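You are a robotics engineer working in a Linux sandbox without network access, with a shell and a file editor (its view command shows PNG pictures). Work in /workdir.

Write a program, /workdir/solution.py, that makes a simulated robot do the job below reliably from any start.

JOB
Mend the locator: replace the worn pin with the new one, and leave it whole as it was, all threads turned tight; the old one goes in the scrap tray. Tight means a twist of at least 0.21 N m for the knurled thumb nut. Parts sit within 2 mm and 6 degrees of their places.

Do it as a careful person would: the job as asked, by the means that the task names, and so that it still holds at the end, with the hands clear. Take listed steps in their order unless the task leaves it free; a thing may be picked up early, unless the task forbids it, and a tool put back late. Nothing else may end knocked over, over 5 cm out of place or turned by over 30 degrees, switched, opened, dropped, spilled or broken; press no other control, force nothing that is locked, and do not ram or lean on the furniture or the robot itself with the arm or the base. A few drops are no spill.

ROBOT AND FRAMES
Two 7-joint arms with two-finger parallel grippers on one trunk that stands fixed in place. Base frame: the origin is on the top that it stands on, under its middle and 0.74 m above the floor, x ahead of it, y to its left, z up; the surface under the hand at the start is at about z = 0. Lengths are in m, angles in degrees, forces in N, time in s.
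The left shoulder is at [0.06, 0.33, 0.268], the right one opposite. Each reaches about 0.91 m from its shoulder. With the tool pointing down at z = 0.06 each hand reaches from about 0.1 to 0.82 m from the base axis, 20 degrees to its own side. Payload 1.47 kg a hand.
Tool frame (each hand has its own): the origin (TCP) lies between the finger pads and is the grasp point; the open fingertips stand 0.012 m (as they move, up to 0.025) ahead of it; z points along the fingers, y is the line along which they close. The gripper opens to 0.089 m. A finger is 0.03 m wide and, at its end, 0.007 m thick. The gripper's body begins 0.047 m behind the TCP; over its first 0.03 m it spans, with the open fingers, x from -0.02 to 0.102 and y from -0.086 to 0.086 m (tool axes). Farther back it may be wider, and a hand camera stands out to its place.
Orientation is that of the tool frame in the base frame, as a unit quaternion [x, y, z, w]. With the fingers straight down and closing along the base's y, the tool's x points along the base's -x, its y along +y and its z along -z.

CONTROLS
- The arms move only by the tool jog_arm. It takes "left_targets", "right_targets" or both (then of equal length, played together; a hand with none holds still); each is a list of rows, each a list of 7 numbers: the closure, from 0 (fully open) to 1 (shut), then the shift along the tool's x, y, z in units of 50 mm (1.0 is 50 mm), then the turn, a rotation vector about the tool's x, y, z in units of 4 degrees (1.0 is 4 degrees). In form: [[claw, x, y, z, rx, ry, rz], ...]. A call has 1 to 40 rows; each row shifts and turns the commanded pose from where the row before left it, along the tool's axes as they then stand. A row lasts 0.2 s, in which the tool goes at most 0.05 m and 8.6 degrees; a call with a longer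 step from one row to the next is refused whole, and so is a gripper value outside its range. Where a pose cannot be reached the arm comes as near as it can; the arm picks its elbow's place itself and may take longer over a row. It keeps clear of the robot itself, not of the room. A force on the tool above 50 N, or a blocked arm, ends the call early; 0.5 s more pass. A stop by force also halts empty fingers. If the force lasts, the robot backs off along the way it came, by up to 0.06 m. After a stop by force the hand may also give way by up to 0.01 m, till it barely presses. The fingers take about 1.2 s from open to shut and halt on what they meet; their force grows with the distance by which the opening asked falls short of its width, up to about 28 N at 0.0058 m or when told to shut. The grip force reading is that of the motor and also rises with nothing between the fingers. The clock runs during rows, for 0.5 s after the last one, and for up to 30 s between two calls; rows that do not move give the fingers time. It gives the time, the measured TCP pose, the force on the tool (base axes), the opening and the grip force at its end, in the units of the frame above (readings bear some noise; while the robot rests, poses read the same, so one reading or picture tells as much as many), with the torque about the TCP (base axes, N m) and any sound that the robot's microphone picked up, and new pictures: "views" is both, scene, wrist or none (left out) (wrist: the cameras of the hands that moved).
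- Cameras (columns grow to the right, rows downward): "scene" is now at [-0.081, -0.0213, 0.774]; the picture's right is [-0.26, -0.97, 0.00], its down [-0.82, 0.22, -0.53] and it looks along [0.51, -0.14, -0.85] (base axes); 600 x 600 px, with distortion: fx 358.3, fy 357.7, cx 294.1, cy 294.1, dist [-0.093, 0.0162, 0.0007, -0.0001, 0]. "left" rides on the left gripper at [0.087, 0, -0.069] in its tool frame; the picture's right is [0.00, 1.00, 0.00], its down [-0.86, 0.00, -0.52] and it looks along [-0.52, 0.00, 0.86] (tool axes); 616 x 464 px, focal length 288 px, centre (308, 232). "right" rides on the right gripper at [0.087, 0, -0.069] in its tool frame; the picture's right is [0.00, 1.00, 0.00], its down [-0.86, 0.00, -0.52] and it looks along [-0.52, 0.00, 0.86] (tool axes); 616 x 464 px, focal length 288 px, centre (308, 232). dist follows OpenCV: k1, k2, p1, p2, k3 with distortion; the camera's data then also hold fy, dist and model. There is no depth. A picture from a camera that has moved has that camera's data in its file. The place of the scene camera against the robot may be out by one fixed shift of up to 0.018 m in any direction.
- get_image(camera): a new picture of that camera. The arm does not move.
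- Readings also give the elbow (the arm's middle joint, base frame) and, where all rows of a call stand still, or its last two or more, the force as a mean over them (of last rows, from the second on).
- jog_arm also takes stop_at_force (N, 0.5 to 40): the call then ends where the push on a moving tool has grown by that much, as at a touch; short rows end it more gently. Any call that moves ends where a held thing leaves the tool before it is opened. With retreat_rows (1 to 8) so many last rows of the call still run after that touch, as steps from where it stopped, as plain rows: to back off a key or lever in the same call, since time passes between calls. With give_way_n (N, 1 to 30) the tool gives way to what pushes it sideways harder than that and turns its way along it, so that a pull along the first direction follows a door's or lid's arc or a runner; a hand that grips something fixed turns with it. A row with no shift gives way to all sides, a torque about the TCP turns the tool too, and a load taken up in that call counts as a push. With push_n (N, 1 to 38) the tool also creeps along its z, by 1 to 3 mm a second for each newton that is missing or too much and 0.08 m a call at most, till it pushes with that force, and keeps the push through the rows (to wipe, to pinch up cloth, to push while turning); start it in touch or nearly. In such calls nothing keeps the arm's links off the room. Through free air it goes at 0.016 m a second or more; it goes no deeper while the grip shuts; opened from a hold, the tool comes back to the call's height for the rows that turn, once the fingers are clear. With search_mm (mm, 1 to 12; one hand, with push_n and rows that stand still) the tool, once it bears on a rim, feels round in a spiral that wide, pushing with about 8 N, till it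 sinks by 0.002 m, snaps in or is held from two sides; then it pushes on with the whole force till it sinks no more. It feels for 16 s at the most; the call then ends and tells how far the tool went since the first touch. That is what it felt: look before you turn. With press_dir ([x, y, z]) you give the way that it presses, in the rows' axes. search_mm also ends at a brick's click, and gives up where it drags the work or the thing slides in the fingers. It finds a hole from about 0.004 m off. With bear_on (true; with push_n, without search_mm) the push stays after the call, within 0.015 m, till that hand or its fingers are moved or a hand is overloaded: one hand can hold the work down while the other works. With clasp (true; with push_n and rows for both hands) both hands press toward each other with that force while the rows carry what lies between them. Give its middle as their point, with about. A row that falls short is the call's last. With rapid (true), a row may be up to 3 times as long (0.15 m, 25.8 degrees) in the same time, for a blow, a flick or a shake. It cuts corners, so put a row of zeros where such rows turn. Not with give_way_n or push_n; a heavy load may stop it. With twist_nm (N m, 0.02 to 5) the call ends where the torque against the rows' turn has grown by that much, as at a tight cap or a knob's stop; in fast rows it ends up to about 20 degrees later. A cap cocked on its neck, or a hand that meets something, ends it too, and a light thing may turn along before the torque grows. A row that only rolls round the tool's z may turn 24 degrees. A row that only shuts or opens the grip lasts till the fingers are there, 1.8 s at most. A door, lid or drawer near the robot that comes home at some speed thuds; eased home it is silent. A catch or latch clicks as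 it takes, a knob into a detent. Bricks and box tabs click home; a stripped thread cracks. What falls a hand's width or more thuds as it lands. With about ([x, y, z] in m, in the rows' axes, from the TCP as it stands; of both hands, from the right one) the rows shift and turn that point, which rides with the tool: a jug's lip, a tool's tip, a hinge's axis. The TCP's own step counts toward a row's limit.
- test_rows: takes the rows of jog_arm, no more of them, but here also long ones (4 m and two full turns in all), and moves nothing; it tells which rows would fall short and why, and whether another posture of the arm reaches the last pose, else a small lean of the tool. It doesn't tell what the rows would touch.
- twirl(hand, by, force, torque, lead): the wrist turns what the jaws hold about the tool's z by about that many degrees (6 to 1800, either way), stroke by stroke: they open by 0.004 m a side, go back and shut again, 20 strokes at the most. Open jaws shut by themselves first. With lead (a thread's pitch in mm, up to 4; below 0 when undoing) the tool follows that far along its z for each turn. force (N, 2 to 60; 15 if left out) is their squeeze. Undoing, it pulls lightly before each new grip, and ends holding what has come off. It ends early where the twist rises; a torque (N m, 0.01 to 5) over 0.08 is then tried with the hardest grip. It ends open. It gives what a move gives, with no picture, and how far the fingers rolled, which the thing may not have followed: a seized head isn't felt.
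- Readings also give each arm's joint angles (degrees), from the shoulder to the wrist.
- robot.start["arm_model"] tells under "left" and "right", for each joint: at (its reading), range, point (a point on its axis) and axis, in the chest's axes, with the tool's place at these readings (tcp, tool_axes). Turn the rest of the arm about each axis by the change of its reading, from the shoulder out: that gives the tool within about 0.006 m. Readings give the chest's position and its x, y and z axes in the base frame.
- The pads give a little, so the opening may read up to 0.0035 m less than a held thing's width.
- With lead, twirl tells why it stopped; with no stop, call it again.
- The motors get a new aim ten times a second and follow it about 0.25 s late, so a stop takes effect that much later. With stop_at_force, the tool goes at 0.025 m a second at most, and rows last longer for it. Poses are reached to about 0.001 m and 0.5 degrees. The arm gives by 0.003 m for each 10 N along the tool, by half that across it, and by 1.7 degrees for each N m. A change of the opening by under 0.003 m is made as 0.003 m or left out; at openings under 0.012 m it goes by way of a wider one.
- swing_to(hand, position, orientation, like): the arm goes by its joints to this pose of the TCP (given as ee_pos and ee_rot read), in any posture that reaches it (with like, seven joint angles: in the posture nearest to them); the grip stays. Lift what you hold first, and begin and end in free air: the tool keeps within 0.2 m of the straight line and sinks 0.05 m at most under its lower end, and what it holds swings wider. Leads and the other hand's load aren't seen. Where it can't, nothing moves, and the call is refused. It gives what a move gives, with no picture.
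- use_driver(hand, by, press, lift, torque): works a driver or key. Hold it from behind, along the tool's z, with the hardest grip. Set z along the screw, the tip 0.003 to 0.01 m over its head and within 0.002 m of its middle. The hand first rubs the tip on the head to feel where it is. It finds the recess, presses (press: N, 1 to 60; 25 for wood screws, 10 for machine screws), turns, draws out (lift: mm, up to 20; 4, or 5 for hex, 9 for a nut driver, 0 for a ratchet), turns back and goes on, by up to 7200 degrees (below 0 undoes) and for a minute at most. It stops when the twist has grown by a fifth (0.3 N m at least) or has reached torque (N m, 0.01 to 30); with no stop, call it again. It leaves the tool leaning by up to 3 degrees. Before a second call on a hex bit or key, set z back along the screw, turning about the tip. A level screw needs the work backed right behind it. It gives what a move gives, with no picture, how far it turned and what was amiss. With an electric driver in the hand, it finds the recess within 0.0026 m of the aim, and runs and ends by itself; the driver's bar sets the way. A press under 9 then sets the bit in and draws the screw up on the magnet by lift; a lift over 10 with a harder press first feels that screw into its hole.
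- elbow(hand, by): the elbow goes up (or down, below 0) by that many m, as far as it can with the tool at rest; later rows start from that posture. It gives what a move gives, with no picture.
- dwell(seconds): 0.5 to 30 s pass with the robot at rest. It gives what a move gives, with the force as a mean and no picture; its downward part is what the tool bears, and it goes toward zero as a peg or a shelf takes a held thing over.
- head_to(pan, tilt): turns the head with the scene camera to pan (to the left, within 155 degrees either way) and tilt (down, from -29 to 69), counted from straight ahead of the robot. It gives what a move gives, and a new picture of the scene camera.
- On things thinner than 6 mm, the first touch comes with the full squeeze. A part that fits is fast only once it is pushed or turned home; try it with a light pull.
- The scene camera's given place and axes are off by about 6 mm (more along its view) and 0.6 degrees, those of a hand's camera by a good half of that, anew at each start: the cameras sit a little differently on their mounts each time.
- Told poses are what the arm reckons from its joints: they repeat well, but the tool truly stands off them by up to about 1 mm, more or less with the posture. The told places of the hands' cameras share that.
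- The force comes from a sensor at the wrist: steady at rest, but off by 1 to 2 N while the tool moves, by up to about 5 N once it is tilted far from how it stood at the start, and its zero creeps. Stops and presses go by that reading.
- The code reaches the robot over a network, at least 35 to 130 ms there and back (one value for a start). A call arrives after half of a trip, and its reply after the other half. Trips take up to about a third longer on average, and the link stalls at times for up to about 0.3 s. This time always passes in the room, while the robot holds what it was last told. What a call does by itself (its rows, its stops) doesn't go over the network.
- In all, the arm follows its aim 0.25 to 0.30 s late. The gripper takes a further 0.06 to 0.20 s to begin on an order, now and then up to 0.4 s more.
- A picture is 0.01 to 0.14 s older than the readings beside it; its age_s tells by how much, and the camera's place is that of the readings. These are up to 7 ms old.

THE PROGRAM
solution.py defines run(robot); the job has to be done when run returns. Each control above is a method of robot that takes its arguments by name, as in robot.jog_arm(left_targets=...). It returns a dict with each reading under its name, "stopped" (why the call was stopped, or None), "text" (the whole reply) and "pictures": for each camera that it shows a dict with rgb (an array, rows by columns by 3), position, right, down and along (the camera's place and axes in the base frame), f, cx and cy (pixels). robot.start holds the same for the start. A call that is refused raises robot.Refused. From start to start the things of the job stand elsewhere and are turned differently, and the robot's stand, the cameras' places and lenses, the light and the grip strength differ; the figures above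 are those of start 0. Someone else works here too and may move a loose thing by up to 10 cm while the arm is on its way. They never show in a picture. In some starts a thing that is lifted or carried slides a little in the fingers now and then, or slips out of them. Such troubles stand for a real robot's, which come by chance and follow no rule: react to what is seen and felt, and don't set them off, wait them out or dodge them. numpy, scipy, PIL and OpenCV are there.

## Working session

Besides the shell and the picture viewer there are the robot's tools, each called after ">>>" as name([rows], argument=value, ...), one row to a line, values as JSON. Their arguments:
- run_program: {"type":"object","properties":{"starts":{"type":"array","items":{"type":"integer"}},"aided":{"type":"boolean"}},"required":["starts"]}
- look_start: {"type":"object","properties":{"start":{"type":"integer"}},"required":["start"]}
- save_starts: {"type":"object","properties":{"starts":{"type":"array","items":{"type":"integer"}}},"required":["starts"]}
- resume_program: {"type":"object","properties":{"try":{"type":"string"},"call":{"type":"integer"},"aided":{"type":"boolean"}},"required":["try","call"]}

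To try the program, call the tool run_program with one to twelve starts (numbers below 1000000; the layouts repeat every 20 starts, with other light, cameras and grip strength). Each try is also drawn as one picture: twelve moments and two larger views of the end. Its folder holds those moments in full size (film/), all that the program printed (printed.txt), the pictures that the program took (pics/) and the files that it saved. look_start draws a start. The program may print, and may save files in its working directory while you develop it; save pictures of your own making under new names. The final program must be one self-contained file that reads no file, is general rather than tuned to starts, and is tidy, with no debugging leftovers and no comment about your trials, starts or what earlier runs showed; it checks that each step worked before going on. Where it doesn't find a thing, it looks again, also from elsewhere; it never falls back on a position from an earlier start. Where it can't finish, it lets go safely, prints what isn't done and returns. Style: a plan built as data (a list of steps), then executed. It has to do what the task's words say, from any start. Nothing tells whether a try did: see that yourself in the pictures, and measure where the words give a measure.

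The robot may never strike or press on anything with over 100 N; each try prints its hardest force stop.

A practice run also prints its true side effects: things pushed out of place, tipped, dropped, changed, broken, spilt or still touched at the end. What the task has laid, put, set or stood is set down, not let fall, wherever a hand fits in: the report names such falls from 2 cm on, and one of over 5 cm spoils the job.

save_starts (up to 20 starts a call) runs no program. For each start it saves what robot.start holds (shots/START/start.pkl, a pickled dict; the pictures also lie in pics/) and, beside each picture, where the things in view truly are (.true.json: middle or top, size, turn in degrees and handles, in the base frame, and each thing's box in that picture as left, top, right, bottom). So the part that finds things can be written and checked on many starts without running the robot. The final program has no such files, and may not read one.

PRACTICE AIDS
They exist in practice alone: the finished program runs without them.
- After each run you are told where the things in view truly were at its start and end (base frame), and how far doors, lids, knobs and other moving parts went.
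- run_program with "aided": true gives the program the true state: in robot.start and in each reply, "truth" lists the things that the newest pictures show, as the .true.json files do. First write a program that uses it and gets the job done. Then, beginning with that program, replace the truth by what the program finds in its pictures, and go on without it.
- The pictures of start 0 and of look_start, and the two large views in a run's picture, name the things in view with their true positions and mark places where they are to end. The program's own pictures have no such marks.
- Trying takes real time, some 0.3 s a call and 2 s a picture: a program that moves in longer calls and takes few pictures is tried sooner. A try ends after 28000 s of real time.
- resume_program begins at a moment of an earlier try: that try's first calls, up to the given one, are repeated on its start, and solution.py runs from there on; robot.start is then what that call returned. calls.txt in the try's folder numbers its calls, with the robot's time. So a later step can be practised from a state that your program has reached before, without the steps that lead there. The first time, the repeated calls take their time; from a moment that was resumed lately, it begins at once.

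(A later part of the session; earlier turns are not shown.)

```bash
cd /workdir && cp solution.py /tmp/first_ok.py; f=runs/015_start1/moves.txt; awk '/travel<scrap/,/screw on the second/' $f | grep -v "VIEW\|open_to\|twist<over_nut\|settle<over_nut" | sed 's/ q(.*)//' | cut -c1-150
```

```text
[418] travel<scrap r (443.2 -262.7 73.1) r74.4 t45.1 F(0.5 -0.1 -0.9) T0.10 w15.2  
[418] HELD worn pin 0.74 d(-0.2 0.0 0.3) hold(-0.3 0.0 13.6) lean-44.9 ERR(0.6 -0.3 0.2) yaw-0.2 ttilt90
[422] feel<lower<scrap r (443.1 -262.9 32.4) r74.4 t45.0 F(0.8 -0.1 0.5) T0.08 w15.2:  
[424] let_go<lower<scrap r (442.6 -262.9 76.4) r74.4 t44.9 F(0.1 -0.1 -0.1) T0.06 w31.5  
[427] travel<check_scrap<scrap r (437.3 -241.7 160.4) r96.6 t-0.1 F(0.1 0.1 0.0) T0.03 w31.5  
[427] TRAY True (433.9 -243.2 -0.0) yaw106.2 up(0.00 0.00 1.00)
[427] ===== fit the new pin calls 246
[432] park<make_way<can_get_to r (281.3 -480.4 361.0) r114.5 t-0.2 F(0.1 0.1 -0.3) T0.03 w31.5  
[438] travel<approach<take l (391.6 252.9 139.9) r-105.2 t-0.2 F(-0.5 0.1 0.4) T0.03 w35.5  
[438] CONFIRM new pin True ov0.81 sh0.72 d(-1.2 -1.9 0.0) (390.3 250.3 8.0) yaw-0.0 up(0.00 0.00 1.00) ERR(0.3 0.3 0.0) yaw90.0 ttilt0
[439] settle<take<fetch l (390.4 250.9 139.7) r-105.2 t-0.2 F(-0.6 -0.1 0.2) T0.02 w35.5  
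[440] settle<take<fetch l (390.7 251.0 140.8) r-104.7 t-0.1 F(-0.4 -0.2 0.5) T0.02 w35.5  
[443] feel<take<fetch l (390.7 250.7 78.0) r-104.7 t-0.2 F(-0.5 -0.6 0.8) T0.02 w35.5  
[444] settle<take<fetch l (390.8 250.6 78.2) r-104.7 t-0.1 F(-0.6 -0.5 0.7) T0.02 w35.5  
[446] HELD new pin 0.52 d(-0.3 0.0 0.0) hold(-0.1 0.0 10.2) lean-0.0 ERR(0.8 0.8 -0.0) yaw-89.9 ttilt0
[448] feel<take<fetch l (390.3 250.5 116.6) r-104.7 t-0.1 F(-0.1 0.0 -0.4) T0.02 w15.2  
[448] HELD new pin 0.64 d(-0.0 0.0 0.1) hold(-0.2 0.0 10.3) lean0.1 ERR(0.3 0.7 -0.7) yaw-89.9 ttilt0
[452] travel<put_on l (335.5 50.2 185.8) r-89.9 t-0.0 F(-0.4 -0.2 -1.0) T0.03 w15.2  
[452] HELD new pin 0.69 d(-0.0 0.0 -0.1) hold(-0.2 0.0 10.2) lean0.2 ERR(0.6 0.5 0.6) yaw-89.8 ttilt0
[453] settle<put_on l (334.9 50.0 182.8) r-89.9 t-0.0 F(-0.4 -0.3 -0.5) T0.02 w15.2  
[454] settle<put_on l (336.0 50.3 180.2) r-89.9 t-0.0 F(-0.5 -0.1 -0.4) T0.01 w15.2  
[455] settle<put_on l (335.7 51.1 176.6) r-89.9 t-0.1 F(-0.2 0.0 -0.7) T0.02 w15.2  
[455] settle<put_on l (335.6 50.6 177.7) r-89.8 t0.6 F(-0.6 -0.3 -0.9) T0.03 w15.2  
[458] feel<slide_home<put_on l (335.2 49.9 149.2) r-89.8 t0.6 F(-0.5 -0.2 0.8) T0.03 w15.2: th 
[461] let_go<put_on l (335.3 49.8 212.6) r-89.8 t0.6 F(0.4 -0.5 0.6) T0.02 w31.5  
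[461] SEAT new pin rise-1.0 sh0.68 ERR(0.5 0.4 0.0) yaw15.0 ttilt0
[461] ===== fit the keeper plate calls 270
[465] park<make_way<can_get_to l (279.0 479.7 361.0) r-114.3 t-0.3 F(-0.3 -0.1 0.8) T0.02 w31.5  
[472] travel<approach<take r (297.7 -118.6 48.1) r45.0 t0.0 F(0.0 -0.2 0.1) T0.02 w69.5  
[472] CONFIRM keeper plate True ov0.95 sh1.00 d(0.2 -0.3 0.0) (297.1 -118.3 0.0) yaw135.1 up(0.00 0.00 1.00) ERR(0.1 -0.3 0.0) yaw0.1 ttilt0
[473] settle<take<fetch r (297.7 -118.7 48.2) r45.0 t0.1 F(0.0 0.0 -0.1) T0.03 w69.5  
[474] settle<take<fetch r (297.8 -118.6 48.2) r45.0 t0.1 F(-0.2 -0.1 -0.1) T0.02 w69.5  
[475] settle<take<fetch r (296.7 -119.2 48.3) r45.0 t0.3 F(-0.2 -0.3 -0.1) T0.02 w69.5  
[476] settle<take<fetch r (296.2 -118.1 48.2) r45.0 t-0.3 F(-0.2 0.1 0.1) T0.02 w69.5  
[477] settle<take<fetch r (297.3 -117.5 49.4) r45.0 t-0.3 F(0.2 0.2 -0.2) T0.02 w69.5  
[477] settle<take<fetch r (297.7 -118.7 48.0) r44.5 t0.4 F(0.0 0.0 -0.4) T0.03 w69.5  
[479] feel<take<fetch r (297.6 -118.4 24.4) r44.5 t0.3 F(0.1 0.1 -0.1) T0.03 w69.5  
[480] settle<take<fetch r (297.7 -118.4 24.6) r44.5 t0.4 F(-0.1 0.2 -0.1) T0.03 w69.5  
[481] settle<take<fetch r (296.8 -118.6 24.4) r45.0 t-0.3 F(0.1 0.2 0.1) T0.02 w69.5  
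[484] feel<take<fetch r (296.3 -118.2 42.7) r45.0 t-0.2 F(-0.3 0.2 -2.1) T0.02 w50.0  
[484] HELD keeper plate 1.00 d(0.1 0.0 0.2) hold(0.1 0.0 18.6) lean-0.2 ERR(0.3 -0.2 0.1) yaw0.1 ttilt0
[488] travel<put_on r (335.4 50.5 205.0) r90.2 t-0.2 F(0.0 0.0 -2.3) T0.02 w50.0  
[488] HELD keeper plate 1.00 d(0.0 0.0 0.2) hold(0.1 0.0 18.8) lean-0.3 ERR(0.4 0.6 0.2) yaw-0.0 ttilt0
[489] settle<put_on r (335.4 50.0 202.2) r90.2 t-0.2 F(0.0 0.2 -1.9) T0.02 w50.0  
[490] settle<put_on r (335.1 50.0 199.6) r90.0 t-0.2 F(-0.2 0.0 -1.9) T0.02 w50.0  
[491] settle<put_on r (335.1 50.5 195.8) r90.0 t-0.2 F(-0.2 -0.2 -1.5) T0.02 w50.0  
[492] settle<put_on r (335.0 50.4 196.6) r89.5 t-0.6 F(0.2 0.0 -2.0) T0.02 w50.0  
[493] settle<put_on r (335.1 50.3 197.3) r90.0 t-0.2 F(-0.2 -0.1 -1.9) T0.02 w50.0  
[497] feel<slide_home<put_on r (335.6 50.0 128.7) r90.0 t-0.2 F(-0.1 0.3 -2.1) T0.03 w50.0:  
[500] let_go<put_on r (334.7 49.4 153.5) r90.0 t-0.1 F(-0.1 0.0 0.0) T0.01 w65.5  
[500] SEAT keeper plate rise-0.4 sh0.96 ERR(-0.8 0.2 0.0) yaw0.1 ttilt0
[500] ===== fit the rest block calls 299
[507] travel<approach<take r (499.6 -484.0 54.4) r90.5 t0.1 F(-0.2 0.0 -0.1) T0.02 w61.6  
[507] CONFIRM rest block True ov0.82 sh0.81 d(0.3 -0.1 0.0) (501.2 -482.9 0.0) yaw89.7 up(-0.00 0.00 1.00) ERR(0.2 1.1 0.0) yaw-0.3 ttilt0
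[508] settle<take<fetch r (500.7 -483.5 54.5) r90.3 t0.1 F(0.1 0.2 0.0) T0.02 w61.6  
[510] feel<take<fetch r (500.2 -483.7 26.1) r90.5 t0.1 F(-0.1 -0.1 -0.3) T0.03 w61.6  
[510] settle<take<fetch r (500.3 -483.6 26.4) r90.5 t0.1 F(0.2 0.0 0.0) T0.03 w61.6  
[511] settle<take<fetch r (501.3 -483.2 26.4) r90.5 t0.1 F(0.0 0.1 -0.1) T0.03 w61.6  
[515] feel<take<fetch r (501.2 -482.4 44.3) r90.3 t0.1 F(-0.2 0.0 -5.9) T0.02 w42.0  
[515] HELD rest block 0.66 d(-0.0 0.0 -0.4) hold(0.3 0.0 18.0) lean0.1 ERR(0.3 1.0 0.3) yaw-0.4 ttilt0
[522] travel<put_on r (335.1 49.8 207.8) r89.8 t0.0 F(-0.2 0.0 -5.7) T0.01 w42.0  
[522] HELD rest block 0.65 d(-0.1 0.0 0.0) hold(0.3 0.0 18.1) lean0.1 ERR(0.1 1.1 0.7) yaw0.2 ttilt0
[523] settle<put_on r (335.5 49.2 204.8) r89.9 t0.0 F(-0.2 -0.1 -5.8) T0.02 w42.0  
[524] settle<put_on r (334.9 50.2 200.5) r89.9 t0.0 F(-0.1 0.2 -5.8) T0.02 w42.0  
[525] settle<put_on r (335.0 49.7 198.8) r89.9 t0.0 F(-0.2 -0.2 -5.8) T0.02 w42.0  
[525] settle<put_on r (335.0 49.5 197.8) r89.9 t0.0 F(-0.2 0.0 -5.7) T0.02 w42.0  
[529] feel<slide_home<put_on r (335.4 50.2 144.7) r89.9 t0.0 F(-0.1 -0.1 -5.5) T0.02 w42.0:  
[530] feel<slide_home<put_on r (335.3 50.4 144.8) r89.8 t-0.3 F(-0.2 -0.2 -5.3) T0.02 w42.0: t 
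[533] let_go<put_on r (335.1 49.6 180.2) r89.8 t0.2 F(0.2 0.0 -0.1) T0.01 w58.0  
[533] SEAT rest block rise1.2 sh0.62 ERR(-0.8 0.2 0.0) yaw0.1 ttilt0
[533] ===== screw on the first nut calls 322
[539] travel<approach<take r (394.1 -403.0 55.2) r119.9 t0.3 F(0.0 0.1 0.0) T0.02 w48.1  
[539] CONFIRM first nut True ov0.94 sh1.00 d(-0.1 -0.2 0.0) (395.7 -402.9 0.0) yaw-69.7 up(0.00 0.00 1.00) ERR(-0.3 0.1 0.0) yaw38.3 ttilt0
[540] settle<take<fetch r (394.1 -402.5 55.2) r119.8 t0.2 F(0.1 0.0 0.0) T0.02 w48.1  
[541] settle<take<fetch r (395.2 -403.4 58.4) r120.3 t0.2 F(-0.2 -0.2 0.1) T0.02 w48.1  
[542] settle<take<fetch r (395.3 -403.2 58.3) r120.3 t0.3 F(-0.2 0.1 0.0) T0.02 w48.1  
[542] settle<take<fetch r (396.2 -402.4 59.4) r119.9 t-0.1 F(0.0 0.0 -0.1) T0.02 w48.1  
[545] feel<take<fetch r (395.8 -402.5 27.6) r119.7 t-0.2 F(-0.2 -0.3 -0.1) T0.03 w48.1  
[546] settle<take<fetch r (395.9 -402.4 27.9) r119.9 t-0.1 F(0.0 -0.2 -0.1) T0.03 w48.1  
[547] HELD first nut 0.98 d(-0.1 0.0 -0.0) hold(-0.7 0.0 15.8) lean-0.1 ERR(-0.3 -0.0 0.0) yaw38.3 ttilt0
[549] feel<take<fetch r (395.7 -402.3 45.2) r119.9 t-0.1 F(0.1 -0.2 -0.9) T0.02 w27.2  
[549] HELD first nut 1.00 d(0.0 0.0 -0.0) hold(-0.6 0.0 15.7) lean-0.0 ERR(0.4 0.1 0.5) yaw38.3 ttilt0
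[555] travel<start_nut<screw_on r (333.8 8.8 210.9) r-11.0 t-0.1 F(0.0 -0.3 -0.6) T0.03 w27.2  
[555] HELD first nut 0.86 d(-0.0 0.0 -0.2) hold(-0.7 0.0 15.5) lean-0.1 ERR(0.5 -0.1 1.4) yaw38.2 ttilt0
[556] settle<start_nut<screw_on r (334.0 9.3 176.9) r-11.0 t-0.0 F(-0.2 -0.3 -0.4) T0.03 w27.2  
[557] settle<start_nut<screw_on r (335.0 7.6 175.0) r-11.0 t-0.0 F(0.0 -0.2 -0.5) T0.02 w27.2  
[558] settle<start_nut<screw_on r (334.0 8.7 172.6) r-11.0 t-0.0 F(0.0 -0.1 -0.5) T0.02 w27.2  
[558] settle<start_nut<screw_on r (334.4 7.4 172.0) r-10.4 t-0.0 F(0.1 0.1 -0.6) T0.02 w27.2  
[559] settle<start_nut<screw_on r (335.1 8.5 173.2) r-11.0 t-0.0 F(0.0 0.1 -0.6) T0.02 w27.2  
[560] settle<start_nut<screw_on r (334.2 8.2 172.6) r-11.0 t-0.0 F(0.1 -0.3 -0.5) T0.02 w27.2  
[562] feel<start_nut<screw_on r (334.5 8.1 167.2) r-10.9 t-0.0 F(-0.3 0.0 -0.1) T0.01 w27.2: t 
[563] start_nut<screw_on r (334.5 8.1 167.1) r-10.9 t-0.0 F(-1.0 -0.9 2.4) T0.01 w27.2  
[566] twist<start_nut<screw_on r (334.9 8.3 165.8) r-90.8 t0.0 F(0.2 -0.5 3.1) T0.05 w25.6  
[567] comes_off<start_nut<screw_on r (334.8 8.3 165.8) r-90.8 t0.1 F(3.6 3.1 -6.0) T0.00 w25.6  
[579] twist<screw_on r (335.1 8.1 164.5) r-90.6 t0.1 F(0.0 -0.7 0.8) T0.05 w25.6  
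[591] twist<screw_on r (335.0 8.1 164.1) r-90.8 t0.2 F(-0.1 -0.3 -0.2) T0.01 w25.6  
[602] twist<screw_on r (334.8 7.7 164.7) r-90.6 t0.2 F(-1.2 -3.6 3.8) T0.04 w26.0  
[613] twist<screw_on r (334.8 8.0 163.8) r-90.6 t0.1 F(-0.3 -0.7 -0.2) T-0.02 w26.8  
[624] twist<screw_on r (335.0 7.1 163.7) r-90.7 t0.2 F(-0.8 -4.6 2.2) T0.04 w26.0  
[636] twist<screw_on r (334.9 8.3 164.5) r-91.1 t-0.1 F(-0.7 -1.3 2.4) T0.04 w26.0  
[646] twist<screw_on r (335.0 8.7 164.1) r-91.0 t0.1 F(0.2 -0.9 0.2) T0.05 w26.0  
[654] twist<screw_on r (335.6 8.1 164.8) r12.0 t0.1 F(-0.2 -0.1 0.2) T-0.19 w26.4: t 
[660] twist<tighten<screw_on r (334.7 8.2 165.5) r74.3 t0.0 F(0.2 -0.1 -0.1) T0.25 w27.2  
[660] twist<tighten<screw_on r (334.7 8.3 165.4) r77.5 t0.2 F(0.2 -0.6 0.1) T0.24 w27.6  
[661] twist<tighten<screw_on r (334.7 8.4 165.4) r80.4 t0.2 F(0.1 -0.3 0.1) T0.23 w27.6  
[662] twist<tighten<screw_on r (334.7 8.4 165.4) r83.5 t0.2 F(0.1 -0.3 0.1) T0.20 w27.9  
[663] twist<tighten<screw_on r (334.7 8.5 165.4) r86.4 t0.2 F(-0.1 -0.1 -0.1) T0.17 w27.9  
[664] twist<tighten<screw_on r (334.7 8.6 165.3) r89.5 t0.2 F(0.2 -0.1 -0.1) T0.14 w27.9  
[665] twist<tighten<screw_on r (334.8 8.6 165.3) r95.6 t0.2 F(-0.2 -0.5 0.3) T0.08 w27.6  
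[666] twist<tighten<screw_on r (334.8 8.6 165.3) r101.9 t0.2 F(0.0 -0.2 0.1) T-0.01 w27.2  
[666] twist<tighten<screw_on r (334.9 8.5 165.3) r108.1 t0.2 F(-0.3 -0.4 0.1) T-0.08 w26.0  
[667] twist<tighten<screw_on r (335.0 8.7 165.3) r113.3 t0.2 F(0.3 -0.6 0.2) T0.34 w26.0  
[668] twist<tighten<screw_on r (335.2 8.8 165.2) r116.1 t0.2 F(0.4 -0.8 0.4) T0.45 w26.0  
[669] twist<tighten<screw_on r (335.3 8.8 165.2) r116.0 t0.2 F(-0.2 -0.1 0.1) T-0.04 w26.0  
[672] tighten<screw_on r (334.9 8.1 211.0) r116.0 t0.2 F(0.0 -0.1 -0.2) T0.01 w35.2  
[672] SEAT first nut rise0.3 sh0.97 ERR(0.2 0.2 0.0) yaw-87.9 ttilt0
[672] ===== screw on the second nut calls 410
```

View /workdir/runs/015_start1/film.png

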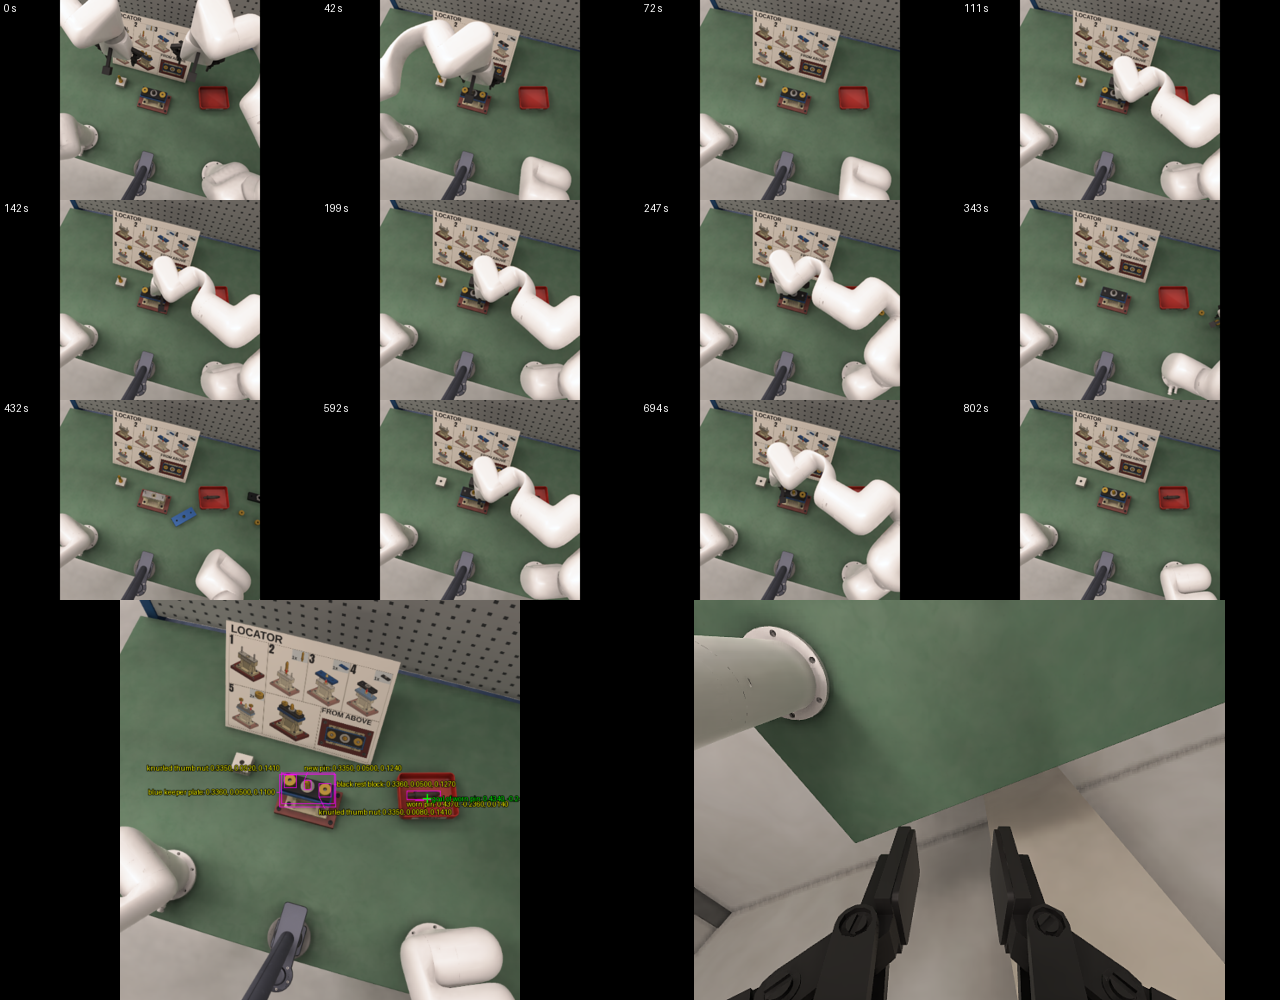

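```bash
cd /workdir; cat dev/build.sh; cat dev/p0_head.py dev/p1_shapes.py
```

```text
#!/bin/bash
# build.sh [final]: final = without hooks
cd /workdir
if [ "$1" = final ]; then cat dev/p[0-9]_*.py > solution.py; else cat dev/p[0-9]_*.py dev/hooks.py $1 > solution.py; fi
python -c "import solution" && rm -rf __pycache__ && wc -l solution.py
"""Mend the locator: swap its worn pin for the new one and screw it together again.

Lengths are in metres, angles in degrees, forces in newtons. A hand's attitude is a roll about the
vertical and then a tilt about the line along which the fingers close (above 0: camera side up).
"""
from collections import namedtuple
from itertools import product

import cv2
import numpy as np
from scipy import ndimage
from scipy.optimize import approx_fprime, least_squares
from scipy.spatial.transform import Rotation

UP = np.array([0.0, 0.0, 1.0])


class Trouble(Exception):
    """Something did not go as it should; the step may be tried again."""


# ---------------------------------------------------------------- geometry

Pose = namedtuple("Pose", "axes at")


def turn(axis, degrees):
    return Rotation.from_euler(axis, degrees, degrees=True).as_matrix()


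def apply(pose, points):
    return np.asarray(points) @ pose.axes.T + pose.at


def compose(outer, inner):
    return Pose(outer.axes @ inner.axes, apply(outer, inner.at))


def invert(pose):
    return Pose(pose.axes.T, -pose.axes.T @ pose.at)


def heading(vector):
    return np.degrees(np.arctan2(vector[1], vector[0]))


def wrap(angle, period=360.0):
    return (angle + period / 2) % period - period / 2


def attitude(roll, tilt=0.0):
    return turn("y", 180) @ turn("z", roll) @ turn("y", tilt)


def at_height(point, z):
    return np.array([point[0], point[1], z])



# ---------------------------------------------------------------- the things of the job

# A shape is a colour and convex pieces, in a frame with its origin under the middle and x along its length.
Shape = namedtuple("Shape", "colour pieces")


def box(length, width, bottom, top):
    return np.array(list(product((-length / 2, length / 2), (-width / 2, width / 2), (bottom, top))))


def drum(*rings):
    """A round piece from rings (radius, height)."""
    around = np.linspace(0, 2 * np.pi, 24, endpoint=False)
    return np.array([(r * np.cos(a), r * np.sin(a), z) for r, z in rings for a in around])


def placed(x, y, z, yaw=0.0):
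    return Pose(turn("z", yaw), np.array([x, y, z], float))


STUD, STUD_TOP, POST_TOP, PIN_TOP = 0.042, 0.142, 0.104, 0.169
PITCH, THREAD_START = 0.00125, 0.1396
TRAY_FLOOR, HOLDER_FLOOR = 0.004, 0.008

NUT = Shape("brass", [drum((0.014, 0.006), (0.014, 0.018)), drum((0.008, 0), (0.008, 0.006))])
PLATE = Shape("blue", [box(0.124, 0.050, 0, 0.012)])
BLOCK = Shape("dark", [box(0.116, 0.042, 0, 0.016), drum((0.0155, 0.016), (0.0155, 0.022))])
PIN_PIECES = [drum((0.008, 0.025), (0.008, 0.075), (0.006, 0.084), (0.003, 0.090)),
              drum((0.011, 0.020), (0.011, 0.025)), drum((0.006, 0), (0.006, 0.020))]
NEW_PIN, WORN_PIN = Shape("brass", PIN_PIECES), Shape("dark", PIN_PIECES)
TRAY = Shape("red", [np.r_[box(0.150, 0.108, 0.03, 0.035), box(0.138, 0.120, 0.03, 0.035), box(0.138, 0.108, 0, 0)]])
TRAY_INSIDE = box(0.132, 0.102, 0, TRAY_FLOOR)
HOLDER = drum((0.032, 0), (0.032, 0.028))
FIXTURE = [box(0.150, 0.100, 0, 0.014), box(0.112, 0.070, 0, 0.030), box(0.110, 0.034, 0, POST_TOP)] + [
    drum((0.004, POST_TOP), (0.004, STUD_TOP)) + [x, 0, 0] for x in (-STUD, STUD)]
ROBOT = [drum((0.055, 0), (0.055, 0.6)), box(0.15, 0.07, 0, 0.16)] + [
    drum((0.07, 0), (0.07, 0.36)) + [0.06, y, 0] for y in (-0.33, 0.33)]

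NUT_SEATS = [placed(-STUD, 0, 0.132), placed(STUD, 0, 0.132)]
BLOCK_SEAT, PLATE_SEAT, PIN_SEAT = placed(0, 0, 0.116), placed(0, 0, POST_TOP), placed(0, 0, 0.079)
NUT_PAIR = Shape("brass", [apply(seat, NUT.pieces[0]) for seat in NUT_SEATS])


class Part:
    """A loose part: jaws `width` apart hold it at `hold` over its foot, their tips `depth` beyond that.

    `pose` is where it was last seen or left. While `hand` holds it, `grip` is its pose in the tool frame.
    """

    def __init__(self, name, shape, seat, width, hold, depth):
        self.name, self.shape, self.seat = name, shape, seat
        self.width, self.hold, self.depth = width, np.array([0, 0, hold]), depth
        self.corners = np.concatenate(shape.pieces)
        self.is_bar, self.is_pin, self.is_nut = width > 0.04, shape.pieces is PIN_PIECES, shape is NUT
        self.pose = self.hand = self.grip = None
        self.seated, self.lost, self.bad_grasps = True, False, []

    def rests(self, level):
        """The poses in which it can come to rest on a level, but for their place; upright ones first."""
        leans = [(0, 15), (180, 15), (90, 15)] if self.is_bar else [(0, 360), (180, 360), (90, 15)]
        if self.is_pin:
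            leans = [(0, 360), (93.3, 12)]
        for lean, step in leans:
            for yaw in range(0, 180 if self.is_bar and lean != 90 else 360, step):
                axes = turn("z", yaw) @ turn("y", lean)
                yield Pose(axes, UP * (level - (self.corners @ axes.T)[:, 2].min()))
```

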